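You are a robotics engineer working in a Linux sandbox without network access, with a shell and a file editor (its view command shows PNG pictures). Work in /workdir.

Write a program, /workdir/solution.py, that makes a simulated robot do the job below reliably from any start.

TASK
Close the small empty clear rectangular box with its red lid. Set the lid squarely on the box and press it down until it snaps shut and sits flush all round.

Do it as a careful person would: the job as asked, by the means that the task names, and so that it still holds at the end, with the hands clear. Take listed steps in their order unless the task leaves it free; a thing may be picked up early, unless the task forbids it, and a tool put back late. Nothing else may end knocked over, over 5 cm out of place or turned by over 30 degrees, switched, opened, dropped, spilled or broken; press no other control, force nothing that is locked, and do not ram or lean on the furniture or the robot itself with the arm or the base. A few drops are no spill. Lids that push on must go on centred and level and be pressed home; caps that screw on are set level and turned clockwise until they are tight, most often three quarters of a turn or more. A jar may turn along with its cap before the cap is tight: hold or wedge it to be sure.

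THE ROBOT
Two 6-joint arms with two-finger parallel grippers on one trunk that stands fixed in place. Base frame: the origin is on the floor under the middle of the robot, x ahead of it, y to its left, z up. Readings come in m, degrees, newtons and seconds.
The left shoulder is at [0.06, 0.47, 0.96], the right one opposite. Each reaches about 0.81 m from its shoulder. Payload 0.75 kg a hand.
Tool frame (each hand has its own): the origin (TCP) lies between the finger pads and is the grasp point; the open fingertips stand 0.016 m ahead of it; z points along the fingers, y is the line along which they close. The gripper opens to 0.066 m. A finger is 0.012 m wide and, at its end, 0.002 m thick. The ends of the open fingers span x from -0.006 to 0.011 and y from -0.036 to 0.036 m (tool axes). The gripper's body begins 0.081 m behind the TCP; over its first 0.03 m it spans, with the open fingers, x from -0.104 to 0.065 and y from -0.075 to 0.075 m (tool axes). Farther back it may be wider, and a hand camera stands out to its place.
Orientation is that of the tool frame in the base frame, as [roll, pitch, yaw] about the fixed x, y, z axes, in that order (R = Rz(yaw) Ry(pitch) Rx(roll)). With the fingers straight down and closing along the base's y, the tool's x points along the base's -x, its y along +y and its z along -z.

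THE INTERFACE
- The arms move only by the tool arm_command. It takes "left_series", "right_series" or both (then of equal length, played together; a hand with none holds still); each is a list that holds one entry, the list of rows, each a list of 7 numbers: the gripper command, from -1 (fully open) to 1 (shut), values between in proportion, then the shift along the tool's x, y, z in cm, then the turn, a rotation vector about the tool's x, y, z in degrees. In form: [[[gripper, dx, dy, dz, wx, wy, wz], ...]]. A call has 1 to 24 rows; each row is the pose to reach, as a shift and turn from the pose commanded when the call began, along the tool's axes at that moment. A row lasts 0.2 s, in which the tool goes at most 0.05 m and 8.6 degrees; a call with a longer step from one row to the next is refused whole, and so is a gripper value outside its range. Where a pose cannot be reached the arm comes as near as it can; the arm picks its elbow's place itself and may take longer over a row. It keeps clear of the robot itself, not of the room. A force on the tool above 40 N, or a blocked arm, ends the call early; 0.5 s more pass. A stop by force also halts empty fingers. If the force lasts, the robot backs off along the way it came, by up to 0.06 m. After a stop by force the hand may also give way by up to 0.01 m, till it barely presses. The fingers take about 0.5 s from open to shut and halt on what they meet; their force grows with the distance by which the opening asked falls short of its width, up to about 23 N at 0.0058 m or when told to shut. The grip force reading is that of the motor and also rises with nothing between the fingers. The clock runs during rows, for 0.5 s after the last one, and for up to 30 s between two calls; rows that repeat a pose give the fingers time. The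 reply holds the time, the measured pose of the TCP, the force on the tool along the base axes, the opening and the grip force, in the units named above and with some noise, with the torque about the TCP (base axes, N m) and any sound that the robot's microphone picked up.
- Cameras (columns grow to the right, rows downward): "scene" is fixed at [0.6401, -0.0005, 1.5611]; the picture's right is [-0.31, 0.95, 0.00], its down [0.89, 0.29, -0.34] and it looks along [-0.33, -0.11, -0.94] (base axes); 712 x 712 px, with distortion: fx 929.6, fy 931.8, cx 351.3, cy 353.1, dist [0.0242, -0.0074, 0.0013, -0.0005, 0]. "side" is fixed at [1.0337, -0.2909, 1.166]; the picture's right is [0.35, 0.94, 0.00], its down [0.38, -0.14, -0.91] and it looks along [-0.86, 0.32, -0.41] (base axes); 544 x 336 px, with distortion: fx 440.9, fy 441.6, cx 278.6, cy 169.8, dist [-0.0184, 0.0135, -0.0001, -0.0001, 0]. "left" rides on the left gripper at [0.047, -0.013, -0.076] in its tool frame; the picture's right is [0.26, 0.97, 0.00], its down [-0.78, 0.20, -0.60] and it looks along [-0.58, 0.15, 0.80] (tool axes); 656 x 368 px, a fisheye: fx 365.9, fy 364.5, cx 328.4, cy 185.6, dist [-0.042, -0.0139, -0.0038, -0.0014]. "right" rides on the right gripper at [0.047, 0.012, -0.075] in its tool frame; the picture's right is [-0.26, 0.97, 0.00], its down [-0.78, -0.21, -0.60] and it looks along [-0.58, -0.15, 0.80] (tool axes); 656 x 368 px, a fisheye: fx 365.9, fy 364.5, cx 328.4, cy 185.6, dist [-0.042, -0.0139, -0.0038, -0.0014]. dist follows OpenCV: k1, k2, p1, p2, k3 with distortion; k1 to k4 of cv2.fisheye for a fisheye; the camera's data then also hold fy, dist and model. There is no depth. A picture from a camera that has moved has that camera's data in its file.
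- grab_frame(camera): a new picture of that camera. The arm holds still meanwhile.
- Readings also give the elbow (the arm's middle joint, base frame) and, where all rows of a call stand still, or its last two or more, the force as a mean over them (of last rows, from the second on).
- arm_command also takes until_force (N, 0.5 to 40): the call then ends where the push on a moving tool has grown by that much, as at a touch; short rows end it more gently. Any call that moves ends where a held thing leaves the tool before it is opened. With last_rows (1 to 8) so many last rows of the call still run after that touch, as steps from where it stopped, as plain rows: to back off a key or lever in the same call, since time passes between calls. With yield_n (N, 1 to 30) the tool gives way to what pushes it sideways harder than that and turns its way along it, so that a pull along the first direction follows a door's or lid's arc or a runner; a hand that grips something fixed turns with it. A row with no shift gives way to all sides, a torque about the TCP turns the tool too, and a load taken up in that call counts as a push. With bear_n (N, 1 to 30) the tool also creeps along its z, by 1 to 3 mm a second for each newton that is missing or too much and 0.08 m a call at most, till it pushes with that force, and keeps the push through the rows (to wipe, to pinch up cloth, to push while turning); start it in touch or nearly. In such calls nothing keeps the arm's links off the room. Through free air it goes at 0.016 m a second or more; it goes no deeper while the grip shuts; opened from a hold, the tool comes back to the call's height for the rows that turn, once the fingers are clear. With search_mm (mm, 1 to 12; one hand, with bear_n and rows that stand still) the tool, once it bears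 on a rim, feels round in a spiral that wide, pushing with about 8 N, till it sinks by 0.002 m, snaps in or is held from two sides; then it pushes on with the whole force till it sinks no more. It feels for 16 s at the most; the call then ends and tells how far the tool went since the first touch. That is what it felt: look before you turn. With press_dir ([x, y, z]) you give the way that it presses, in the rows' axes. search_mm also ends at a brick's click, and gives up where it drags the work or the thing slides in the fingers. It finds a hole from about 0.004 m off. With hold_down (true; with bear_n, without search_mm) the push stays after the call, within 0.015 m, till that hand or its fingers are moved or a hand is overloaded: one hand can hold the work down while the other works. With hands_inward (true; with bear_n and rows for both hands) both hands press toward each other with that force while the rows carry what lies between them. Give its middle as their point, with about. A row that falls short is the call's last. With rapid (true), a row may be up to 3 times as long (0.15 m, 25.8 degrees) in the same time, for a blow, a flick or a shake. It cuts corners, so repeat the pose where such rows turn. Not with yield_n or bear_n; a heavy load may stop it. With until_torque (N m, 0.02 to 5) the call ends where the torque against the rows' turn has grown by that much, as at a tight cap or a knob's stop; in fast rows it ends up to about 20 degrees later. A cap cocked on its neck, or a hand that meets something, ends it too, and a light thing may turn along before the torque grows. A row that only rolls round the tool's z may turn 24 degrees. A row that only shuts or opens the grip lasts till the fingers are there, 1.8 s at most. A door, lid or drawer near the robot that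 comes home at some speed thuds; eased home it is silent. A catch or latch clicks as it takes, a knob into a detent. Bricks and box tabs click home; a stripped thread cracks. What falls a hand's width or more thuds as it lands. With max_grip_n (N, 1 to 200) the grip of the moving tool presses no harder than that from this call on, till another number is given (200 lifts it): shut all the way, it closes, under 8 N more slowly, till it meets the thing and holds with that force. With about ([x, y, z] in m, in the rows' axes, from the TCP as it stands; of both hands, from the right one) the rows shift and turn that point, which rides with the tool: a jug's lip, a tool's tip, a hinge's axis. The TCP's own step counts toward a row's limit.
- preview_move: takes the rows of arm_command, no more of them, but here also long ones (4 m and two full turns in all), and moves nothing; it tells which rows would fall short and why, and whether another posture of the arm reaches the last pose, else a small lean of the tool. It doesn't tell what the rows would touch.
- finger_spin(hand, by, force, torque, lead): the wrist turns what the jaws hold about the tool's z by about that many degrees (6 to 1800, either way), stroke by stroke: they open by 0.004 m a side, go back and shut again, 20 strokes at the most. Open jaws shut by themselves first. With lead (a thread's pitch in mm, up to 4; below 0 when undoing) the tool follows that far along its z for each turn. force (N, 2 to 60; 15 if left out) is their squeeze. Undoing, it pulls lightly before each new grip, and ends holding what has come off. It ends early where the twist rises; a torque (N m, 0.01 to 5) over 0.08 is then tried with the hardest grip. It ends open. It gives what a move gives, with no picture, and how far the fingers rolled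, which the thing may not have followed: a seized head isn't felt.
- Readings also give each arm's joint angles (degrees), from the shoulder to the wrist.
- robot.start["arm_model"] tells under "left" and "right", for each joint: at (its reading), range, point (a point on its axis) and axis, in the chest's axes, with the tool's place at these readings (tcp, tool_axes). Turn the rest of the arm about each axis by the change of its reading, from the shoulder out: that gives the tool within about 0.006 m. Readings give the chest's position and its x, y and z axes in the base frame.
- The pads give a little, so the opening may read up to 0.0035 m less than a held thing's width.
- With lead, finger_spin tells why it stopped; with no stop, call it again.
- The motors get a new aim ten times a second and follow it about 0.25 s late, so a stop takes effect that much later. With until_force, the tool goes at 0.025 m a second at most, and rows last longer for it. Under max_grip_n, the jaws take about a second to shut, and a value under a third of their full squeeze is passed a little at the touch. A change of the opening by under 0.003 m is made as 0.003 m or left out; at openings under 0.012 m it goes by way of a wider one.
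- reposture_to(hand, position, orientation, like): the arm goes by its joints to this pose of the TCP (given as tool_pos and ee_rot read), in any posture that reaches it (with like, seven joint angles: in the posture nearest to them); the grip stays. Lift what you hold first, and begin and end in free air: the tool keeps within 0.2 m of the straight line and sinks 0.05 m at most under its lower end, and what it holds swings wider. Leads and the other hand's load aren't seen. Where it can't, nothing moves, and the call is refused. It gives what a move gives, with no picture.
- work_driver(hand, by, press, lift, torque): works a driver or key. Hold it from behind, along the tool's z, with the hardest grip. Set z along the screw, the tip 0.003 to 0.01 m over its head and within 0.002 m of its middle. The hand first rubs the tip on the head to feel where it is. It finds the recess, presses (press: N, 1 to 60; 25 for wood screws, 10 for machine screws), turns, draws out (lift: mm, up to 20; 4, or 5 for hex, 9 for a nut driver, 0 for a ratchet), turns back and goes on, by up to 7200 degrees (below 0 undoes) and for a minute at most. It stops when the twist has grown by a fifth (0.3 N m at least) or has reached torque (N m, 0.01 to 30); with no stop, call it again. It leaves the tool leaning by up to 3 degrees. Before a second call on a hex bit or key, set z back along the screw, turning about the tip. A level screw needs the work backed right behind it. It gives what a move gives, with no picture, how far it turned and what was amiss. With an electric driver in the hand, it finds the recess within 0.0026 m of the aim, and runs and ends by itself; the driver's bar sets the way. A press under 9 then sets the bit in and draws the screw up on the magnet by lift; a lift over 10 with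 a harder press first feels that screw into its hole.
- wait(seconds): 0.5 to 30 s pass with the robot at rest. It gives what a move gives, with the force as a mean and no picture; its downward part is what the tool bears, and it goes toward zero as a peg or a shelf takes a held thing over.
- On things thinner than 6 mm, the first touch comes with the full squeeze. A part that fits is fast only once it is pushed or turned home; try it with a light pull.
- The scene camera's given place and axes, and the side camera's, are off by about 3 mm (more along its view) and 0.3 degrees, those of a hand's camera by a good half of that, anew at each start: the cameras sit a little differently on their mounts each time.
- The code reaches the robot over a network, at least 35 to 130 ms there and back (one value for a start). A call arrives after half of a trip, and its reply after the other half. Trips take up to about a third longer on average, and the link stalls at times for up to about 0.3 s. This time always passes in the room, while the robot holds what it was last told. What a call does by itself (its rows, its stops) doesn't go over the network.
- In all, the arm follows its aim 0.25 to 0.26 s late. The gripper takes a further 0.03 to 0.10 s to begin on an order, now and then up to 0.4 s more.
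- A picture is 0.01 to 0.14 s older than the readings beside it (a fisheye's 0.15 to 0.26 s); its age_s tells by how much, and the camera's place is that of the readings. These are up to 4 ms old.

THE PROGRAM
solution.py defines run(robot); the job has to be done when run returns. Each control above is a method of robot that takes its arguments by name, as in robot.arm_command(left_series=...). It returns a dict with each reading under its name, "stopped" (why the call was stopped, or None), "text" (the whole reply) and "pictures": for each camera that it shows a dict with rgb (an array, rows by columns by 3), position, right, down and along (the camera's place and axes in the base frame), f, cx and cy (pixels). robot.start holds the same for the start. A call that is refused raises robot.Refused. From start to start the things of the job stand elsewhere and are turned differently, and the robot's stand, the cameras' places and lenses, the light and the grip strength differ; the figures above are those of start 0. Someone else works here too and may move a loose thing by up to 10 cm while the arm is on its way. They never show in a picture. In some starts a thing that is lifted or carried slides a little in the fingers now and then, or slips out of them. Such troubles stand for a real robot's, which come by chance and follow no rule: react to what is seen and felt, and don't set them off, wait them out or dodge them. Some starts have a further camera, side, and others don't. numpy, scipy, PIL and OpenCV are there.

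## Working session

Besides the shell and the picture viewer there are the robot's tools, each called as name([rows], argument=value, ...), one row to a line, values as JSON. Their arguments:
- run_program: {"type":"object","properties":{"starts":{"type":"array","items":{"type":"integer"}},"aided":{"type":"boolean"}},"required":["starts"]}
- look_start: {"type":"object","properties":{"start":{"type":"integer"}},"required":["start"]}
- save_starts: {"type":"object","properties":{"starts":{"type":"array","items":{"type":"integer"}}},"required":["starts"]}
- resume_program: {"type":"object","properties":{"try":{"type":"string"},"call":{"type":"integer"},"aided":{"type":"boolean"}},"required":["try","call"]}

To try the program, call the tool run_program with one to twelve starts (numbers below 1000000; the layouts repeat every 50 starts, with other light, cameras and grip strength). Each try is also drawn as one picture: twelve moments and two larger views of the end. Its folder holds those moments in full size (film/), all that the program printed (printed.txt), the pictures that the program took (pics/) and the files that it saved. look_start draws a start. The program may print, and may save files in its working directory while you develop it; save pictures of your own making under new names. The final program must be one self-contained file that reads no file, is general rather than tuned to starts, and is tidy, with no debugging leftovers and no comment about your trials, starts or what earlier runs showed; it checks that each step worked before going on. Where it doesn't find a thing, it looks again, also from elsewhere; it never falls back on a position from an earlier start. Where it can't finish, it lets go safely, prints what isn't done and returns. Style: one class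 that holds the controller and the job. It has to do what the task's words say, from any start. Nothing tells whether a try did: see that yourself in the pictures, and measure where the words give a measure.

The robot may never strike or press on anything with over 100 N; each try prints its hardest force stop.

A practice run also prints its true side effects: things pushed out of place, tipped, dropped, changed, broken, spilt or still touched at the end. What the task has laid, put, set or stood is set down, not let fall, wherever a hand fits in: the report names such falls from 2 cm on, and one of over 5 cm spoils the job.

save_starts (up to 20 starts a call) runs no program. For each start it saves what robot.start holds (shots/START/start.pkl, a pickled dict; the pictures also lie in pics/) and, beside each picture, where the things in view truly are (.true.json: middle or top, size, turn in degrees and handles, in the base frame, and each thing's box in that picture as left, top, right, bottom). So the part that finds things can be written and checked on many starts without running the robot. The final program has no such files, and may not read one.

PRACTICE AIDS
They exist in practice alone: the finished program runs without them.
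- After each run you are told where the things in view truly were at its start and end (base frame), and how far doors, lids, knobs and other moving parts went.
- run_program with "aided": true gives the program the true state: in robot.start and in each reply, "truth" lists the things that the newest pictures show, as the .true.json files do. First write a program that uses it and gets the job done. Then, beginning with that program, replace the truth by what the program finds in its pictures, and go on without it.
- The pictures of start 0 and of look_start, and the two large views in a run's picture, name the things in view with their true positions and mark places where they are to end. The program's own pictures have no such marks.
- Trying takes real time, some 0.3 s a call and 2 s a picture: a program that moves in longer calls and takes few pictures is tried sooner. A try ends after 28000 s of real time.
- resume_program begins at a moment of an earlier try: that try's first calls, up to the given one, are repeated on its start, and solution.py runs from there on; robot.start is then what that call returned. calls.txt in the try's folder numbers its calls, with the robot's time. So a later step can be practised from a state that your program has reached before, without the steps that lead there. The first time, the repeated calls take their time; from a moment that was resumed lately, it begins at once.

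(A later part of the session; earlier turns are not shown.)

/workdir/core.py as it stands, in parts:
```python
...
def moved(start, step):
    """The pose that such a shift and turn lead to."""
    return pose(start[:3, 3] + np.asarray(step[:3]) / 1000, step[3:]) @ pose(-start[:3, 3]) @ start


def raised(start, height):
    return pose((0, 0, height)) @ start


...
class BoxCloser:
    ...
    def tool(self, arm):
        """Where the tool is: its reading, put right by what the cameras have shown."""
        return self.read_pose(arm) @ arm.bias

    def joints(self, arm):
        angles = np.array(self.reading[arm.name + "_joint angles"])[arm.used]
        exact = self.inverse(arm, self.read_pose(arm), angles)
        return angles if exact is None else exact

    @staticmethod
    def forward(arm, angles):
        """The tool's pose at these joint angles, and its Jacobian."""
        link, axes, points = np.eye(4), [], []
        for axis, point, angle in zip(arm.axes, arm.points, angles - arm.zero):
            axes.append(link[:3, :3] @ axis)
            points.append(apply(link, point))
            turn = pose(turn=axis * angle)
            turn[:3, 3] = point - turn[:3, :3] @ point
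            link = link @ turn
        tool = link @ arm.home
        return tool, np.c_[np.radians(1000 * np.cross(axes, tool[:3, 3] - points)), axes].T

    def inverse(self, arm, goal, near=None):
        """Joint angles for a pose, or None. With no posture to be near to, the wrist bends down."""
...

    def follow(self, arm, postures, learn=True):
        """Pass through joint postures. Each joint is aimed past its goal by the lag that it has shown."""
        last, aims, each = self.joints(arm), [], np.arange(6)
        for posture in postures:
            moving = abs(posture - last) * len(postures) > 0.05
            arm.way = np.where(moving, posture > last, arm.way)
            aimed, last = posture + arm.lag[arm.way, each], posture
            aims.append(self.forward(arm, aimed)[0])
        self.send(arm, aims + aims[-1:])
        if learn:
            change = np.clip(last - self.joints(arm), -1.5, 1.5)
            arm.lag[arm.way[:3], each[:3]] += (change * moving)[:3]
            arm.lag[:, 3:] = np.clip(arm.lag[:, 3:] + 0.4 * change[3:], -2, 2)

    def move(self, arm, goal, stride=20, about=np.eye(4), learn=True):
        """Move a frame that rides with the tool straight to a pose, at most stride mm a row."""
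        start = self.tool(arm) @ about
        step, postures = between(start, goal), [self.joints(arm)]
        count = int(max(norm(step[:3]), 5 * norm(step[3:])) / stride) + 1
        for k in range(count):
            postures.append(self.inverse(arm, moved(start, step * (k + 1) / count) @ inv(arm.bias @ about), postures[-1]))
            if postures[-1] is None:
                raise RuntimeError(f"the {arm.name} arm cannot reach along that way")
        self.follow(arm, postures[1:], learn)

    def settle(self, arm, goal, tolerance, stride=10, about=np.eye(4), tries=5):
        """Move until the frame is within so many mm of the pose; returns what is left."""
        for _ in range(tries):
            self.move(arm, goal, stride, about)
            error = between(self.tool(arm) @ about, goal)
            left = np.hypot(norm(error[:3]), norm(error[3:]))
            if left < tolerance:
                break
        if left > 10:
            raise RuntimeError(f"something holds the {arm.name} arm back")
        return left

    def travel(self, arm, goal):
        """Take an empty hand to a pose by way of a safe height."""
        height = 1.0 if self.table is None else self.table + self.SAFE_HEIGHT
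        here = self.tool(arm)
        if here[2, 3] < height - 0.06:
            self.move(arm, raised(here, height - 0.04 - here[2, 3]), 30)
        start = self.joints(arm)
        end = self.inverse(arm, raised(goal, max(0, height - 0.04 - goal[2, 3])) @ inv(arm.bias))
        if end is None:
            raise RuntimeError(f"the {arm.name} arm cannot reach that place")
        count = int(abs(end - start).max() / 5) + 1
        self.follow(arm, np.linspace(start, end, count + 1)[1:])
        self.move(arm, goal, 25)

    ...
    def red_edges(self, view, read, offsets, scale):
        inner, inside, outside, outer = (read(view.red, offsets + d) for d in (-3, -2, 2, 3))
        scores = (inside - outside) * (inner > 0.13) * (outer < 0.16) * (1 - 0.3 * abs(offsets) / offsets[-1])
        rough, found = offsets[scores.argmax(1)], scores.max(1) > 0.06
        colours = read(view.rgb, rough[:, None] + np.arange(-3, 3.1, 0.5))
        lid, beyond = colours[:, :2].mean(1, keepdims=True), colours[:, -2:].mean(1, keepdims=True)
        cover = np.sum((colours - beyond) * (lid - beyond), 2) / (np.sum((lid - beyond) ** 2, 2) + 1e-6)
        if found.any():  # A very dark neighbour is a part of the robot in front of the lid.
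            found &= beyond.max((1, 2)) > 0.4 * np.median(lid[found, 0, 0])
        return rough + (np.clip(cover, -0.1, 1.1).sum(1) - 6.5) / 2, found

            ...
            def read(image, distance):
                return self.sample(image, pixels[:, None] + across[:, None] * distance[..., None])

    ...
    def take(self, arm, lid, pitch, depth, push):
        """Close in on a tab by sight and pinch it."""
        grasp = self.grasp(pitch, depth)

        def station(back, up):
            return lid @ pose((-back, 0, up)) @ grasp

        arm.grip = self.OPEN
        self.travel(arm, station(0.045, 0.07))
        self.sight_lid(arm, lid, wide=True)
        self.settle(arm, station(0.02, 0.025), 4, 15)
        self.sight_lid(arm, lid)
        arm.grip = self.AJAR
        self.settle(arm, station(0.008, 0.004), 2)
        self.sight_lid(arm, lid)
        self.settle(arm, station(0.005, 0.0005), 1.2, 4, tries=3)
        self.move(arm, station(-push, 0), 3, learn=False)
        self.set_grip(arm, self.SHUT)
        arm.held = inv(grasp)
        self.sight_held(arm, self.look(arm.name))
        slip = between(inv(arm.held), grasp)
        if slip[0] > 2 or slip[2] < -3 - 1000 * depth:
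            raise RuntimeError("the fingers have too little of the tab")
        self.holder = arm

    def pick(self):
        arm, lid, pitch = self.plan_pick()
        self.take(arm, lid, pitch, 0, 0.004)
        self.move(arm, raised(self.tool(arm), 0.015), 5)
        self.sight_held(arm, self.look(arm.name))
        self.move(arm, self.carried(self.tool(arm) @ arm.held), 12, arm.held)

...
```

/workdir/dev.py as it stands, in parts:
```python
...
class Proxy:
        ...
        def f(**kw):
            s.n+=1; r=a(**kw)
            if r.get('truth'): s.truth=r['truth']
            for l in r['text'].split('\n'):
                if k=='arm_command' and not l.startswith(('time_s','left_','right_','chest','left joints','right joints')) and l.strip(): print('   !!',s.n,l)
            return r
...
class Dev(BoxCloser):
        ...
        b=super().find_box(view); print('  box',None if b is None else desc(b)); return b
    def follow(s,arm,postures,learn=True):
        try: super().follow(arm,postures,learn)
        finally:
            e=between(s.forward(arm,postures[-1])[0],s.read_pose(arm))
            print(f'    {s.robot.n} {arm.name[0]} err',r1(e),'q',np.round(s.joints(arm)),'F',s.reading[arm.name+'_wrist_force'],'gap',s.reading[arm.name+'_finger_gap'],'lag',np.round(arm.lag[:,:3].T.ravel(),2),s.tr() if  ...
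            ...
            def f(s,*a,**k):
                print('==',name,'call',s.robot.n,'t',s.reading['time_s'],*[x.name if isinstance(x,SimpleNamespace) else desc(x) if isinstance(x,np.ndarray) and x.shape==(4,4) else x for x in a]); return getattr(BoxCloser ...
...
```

View /workdir/v/a.png

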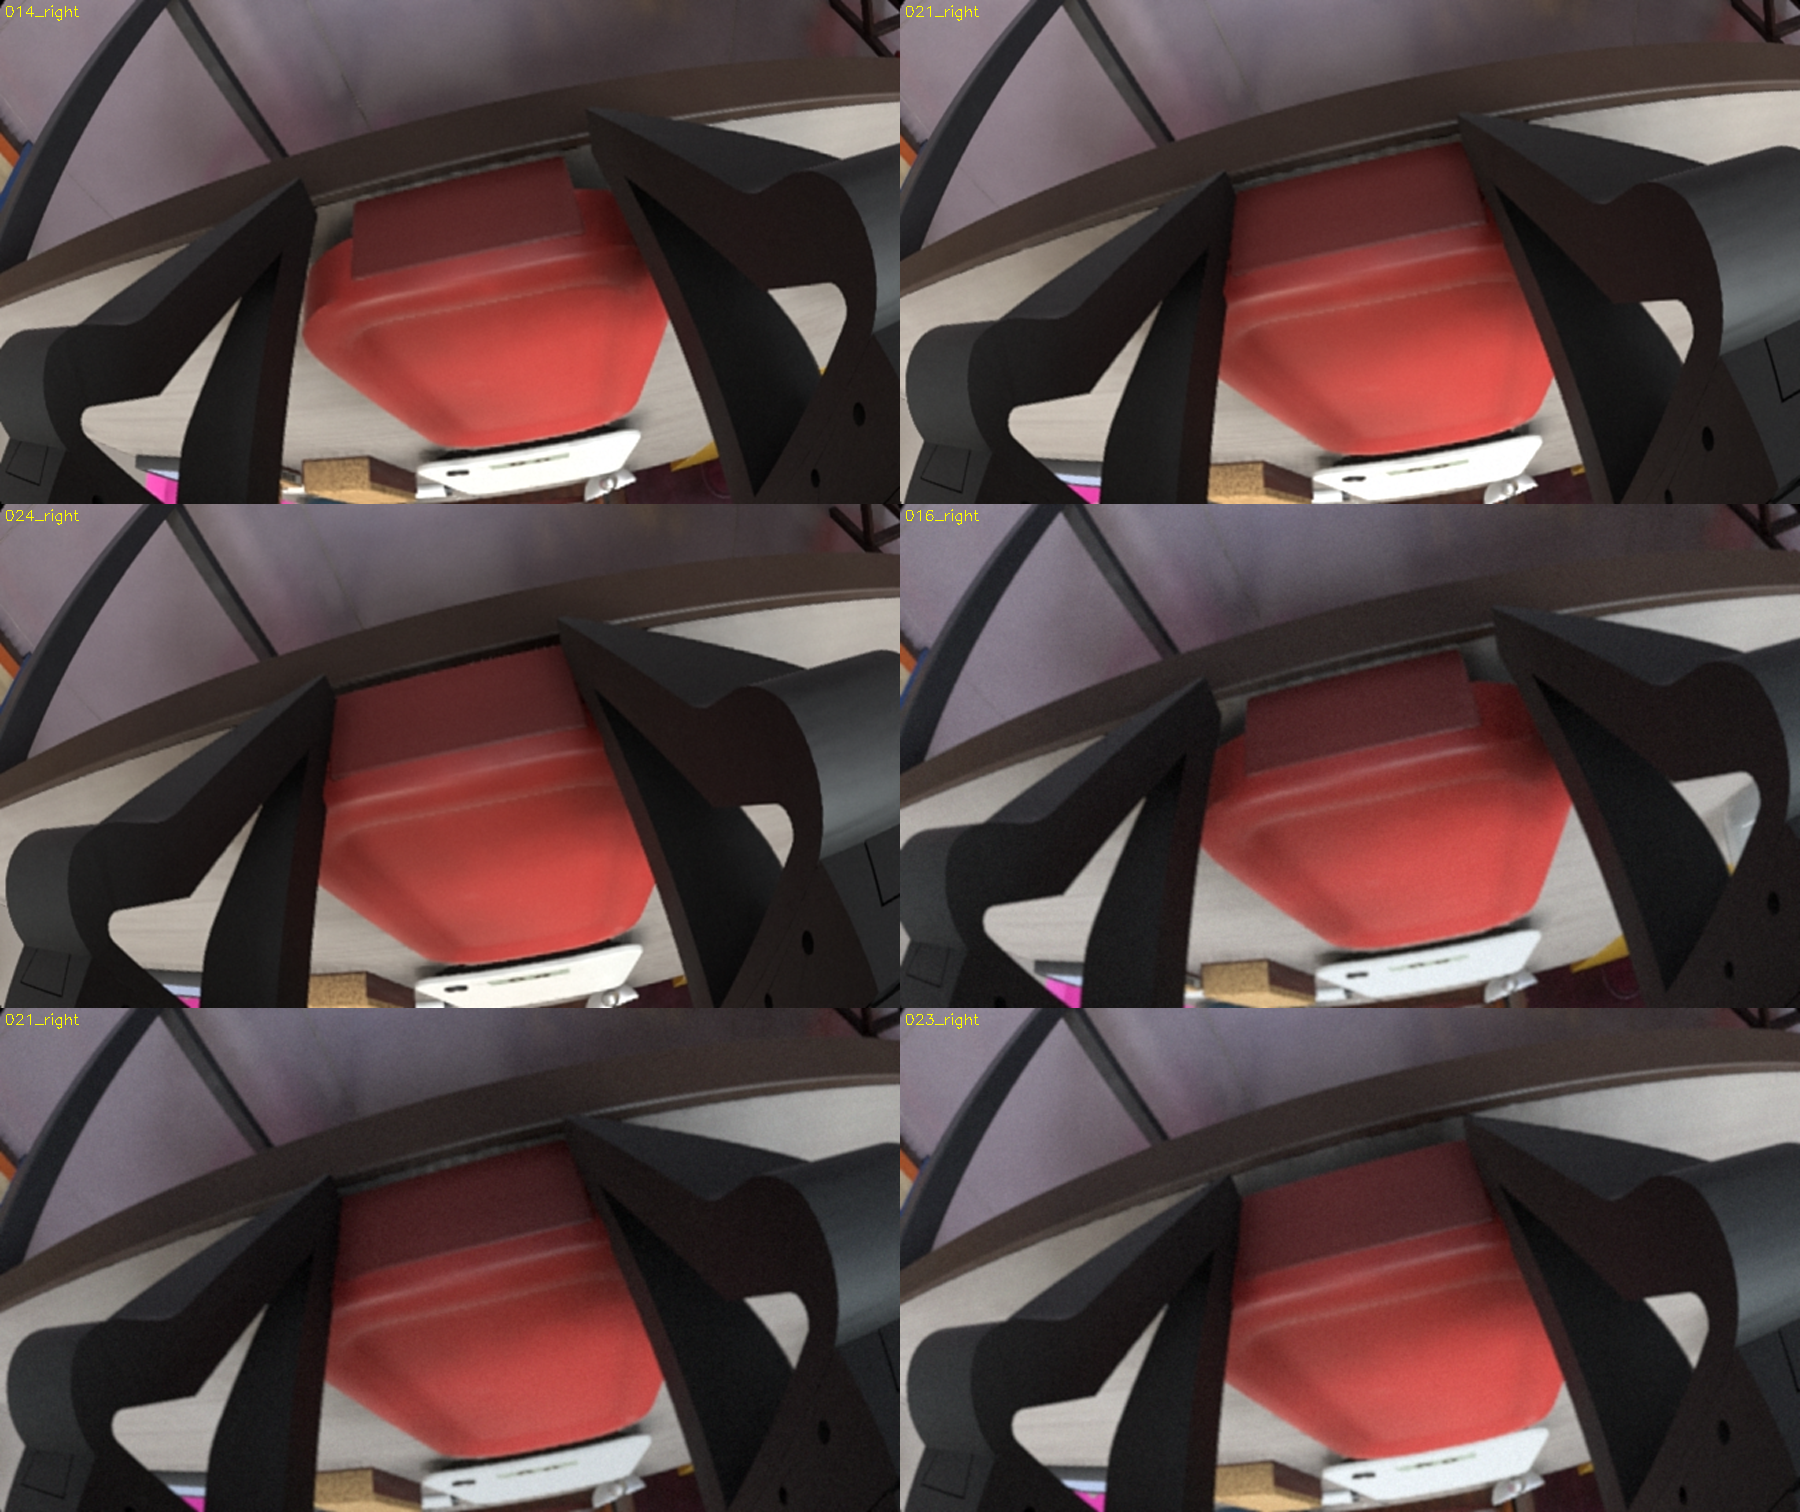

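```bash
cd /workdir; python3 - <<'E'
import re
s=open('core.py').read()
s=s.replace('''        if found.any():  # A very dark neighbour is a part of the robot in front of the lid.
            found &= beyond.max((1, 2)) > 0.4 * np.median(lid[found, 0, 0])
''','''        if found.any():  # Something far darker than the lid may be a part of the robot in front of it.
            found &= (beyond.max((1, 2)) > 0.4 * np.median(lid[found, 0, 0])) | (offsets[-1] < 6)
''')
s=s.replace('''    def follow(self, arm, postures, learn=True):''','''    @staticmethod
    def eased(count):
        """Parts of a way of so many strides, with a gentle start and end: the soft joints overshoot otherwise."""
        strides = np.r_[0.5, np.ones(count - 1), 0.4, 0.1]
        return np.cumsum(strides) / strides.sum()

    def follow(self, arm, postures, learn=False):''')
s=s.replace('''            moving = abs(posture - last) * len(postures) > 0.05
            arm.way = np.where(moving, posture > last, arm.way)''','''            arm.way = np.where(moving, posture > last, arm.way)''')
s=s.replace('''        last, aims, each = self.joints(arm), [], np.arange(6)
''','''        last, aims, each = self.joints(arm), [], np.arange(6)
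        moving = abs(postures - last).max(0) > 0.05
''')
s=s.replace("about=np.eye(4), learn=True):","about=np.eye(4), learn=False):")
s=s.replace('''        count = int(max(norm(step[:3]), 5 * norm(step[3:])) / stride) + 1
        for k in range(count):
            postures.append(self.inverse(arm, moved(start, step * (k + 1) / count) @ inv(arm.bias @ about), postures[-1]))''','''        for part in self.eased(int(max(norm(step[:3]), 5 * norm(step[3:])) / stride) + 1):
            postures.append(self.inverse(arm, moved(start, step * part) @ inv(arm.bias @ about), postures[-1]))''')
s=s.replace("            self.move(arm, goal, stride, about)\n","            self.move(arm, goal, stride, about, learn=True)\n")
s=s.replace('''        count = int(abs(end - start).max() / 5) + 1
        self.follow(arm, np.linspace(start, end, count + 1)[1:])
        self.move(arm, goal, 25)''','''        self.follow(arm, start + np.outer(self.eased(int(abs(end - start).max() / 5) + 1), end - start))
        if goal[2, 3] < height - 0.04:
            self.move(arm, goal, 25)''')
s=s.replace(", learn=False)\n",")\n").replace("def follow(self, arm, postures):","def follow(self, arm, postures, learn=False):")
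s=s.replace("self.move(arm, raised(self.tool(arm), 0.015), 5)","self.move(arm, raised(self.tool(arm), 0.015), 5, learn=True)")
open('core.py','w').write(s)
s=open('dev.py').read().replace("postures,learn=True","postures,learn=False"); open('dev.py','w').write(s)
E
grep -n "learn" core.py
cat > solution.py <<'E'
import sys; sys.path.insert(0,'/workdir')
from dev import *
Dev.PITCHES=(30,)
def run(robot):
    try: Dev(robot).run()
    except RuntimeError as e: print('FAILED',e,[f.name for f in traceback.extract_tb(e.__traceback__)])
    print('\n'*3000)
E
```

```text
172:    def follow(self, arm, postures, learn=False):
181:        if learn:
186:    def move(self, arm, goal, stride=20, about=np.eye(4), learn=False):
194:        self.follow(arm, postures[1:], learn)
199:            self.move(arm, goal, stride, about, learn=True)
591:        self.move(arm, raised(self.tool(arm), 0.015), 5, learn=True)
```

run_program(starts=[3], aided=true)

```text
start 3: the program ran to its end; ended at 133 s after 77 calls; force stops 0; side effects: none; picture: runs/013_start3/film.png
truly, at the start (base frame, m): sample box middle [0.397, 0.04, 0.75], turned -22.0 degrees; storage box middle [0.493, 0.416, 0.788], turned -129.0 degrees; lid middle [0.53, -0.177, 0.738], turned -135.0 degrees; kitchen scale middle [0.75, 0.021, 0.729], turned -45.0 degrees
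truly, at the end (base frame, m): sample box middle [0.403, 0.031, 0.75], turned -23.0 degrees; storage box middle [0.493, 0.416, 0.788], turned -129.0 degrees; plastic dish middle [0.399, 0.724, 0.739], turned -135.0 degrees; cord lock without plunger middle [0.398, 0.741, 0.73], turned -95.0 degrees; cord lock middle [0.36, 0.75, 0.73], turned -125.0 degrees; cord lock middle [0.397, 0.781, 0.73], turned 65.0 degrees
truly, parts that move: black cord lock plunger slides from 0 (shut) to 3 (open) mm: -0 at the start, -0 to -0 on the way, -0 at the end; kitchen scale tare button slides from 0 (shut) to 2 (open) mm: -0 at the start, -0 to -0 on the way, -0 at the end
```

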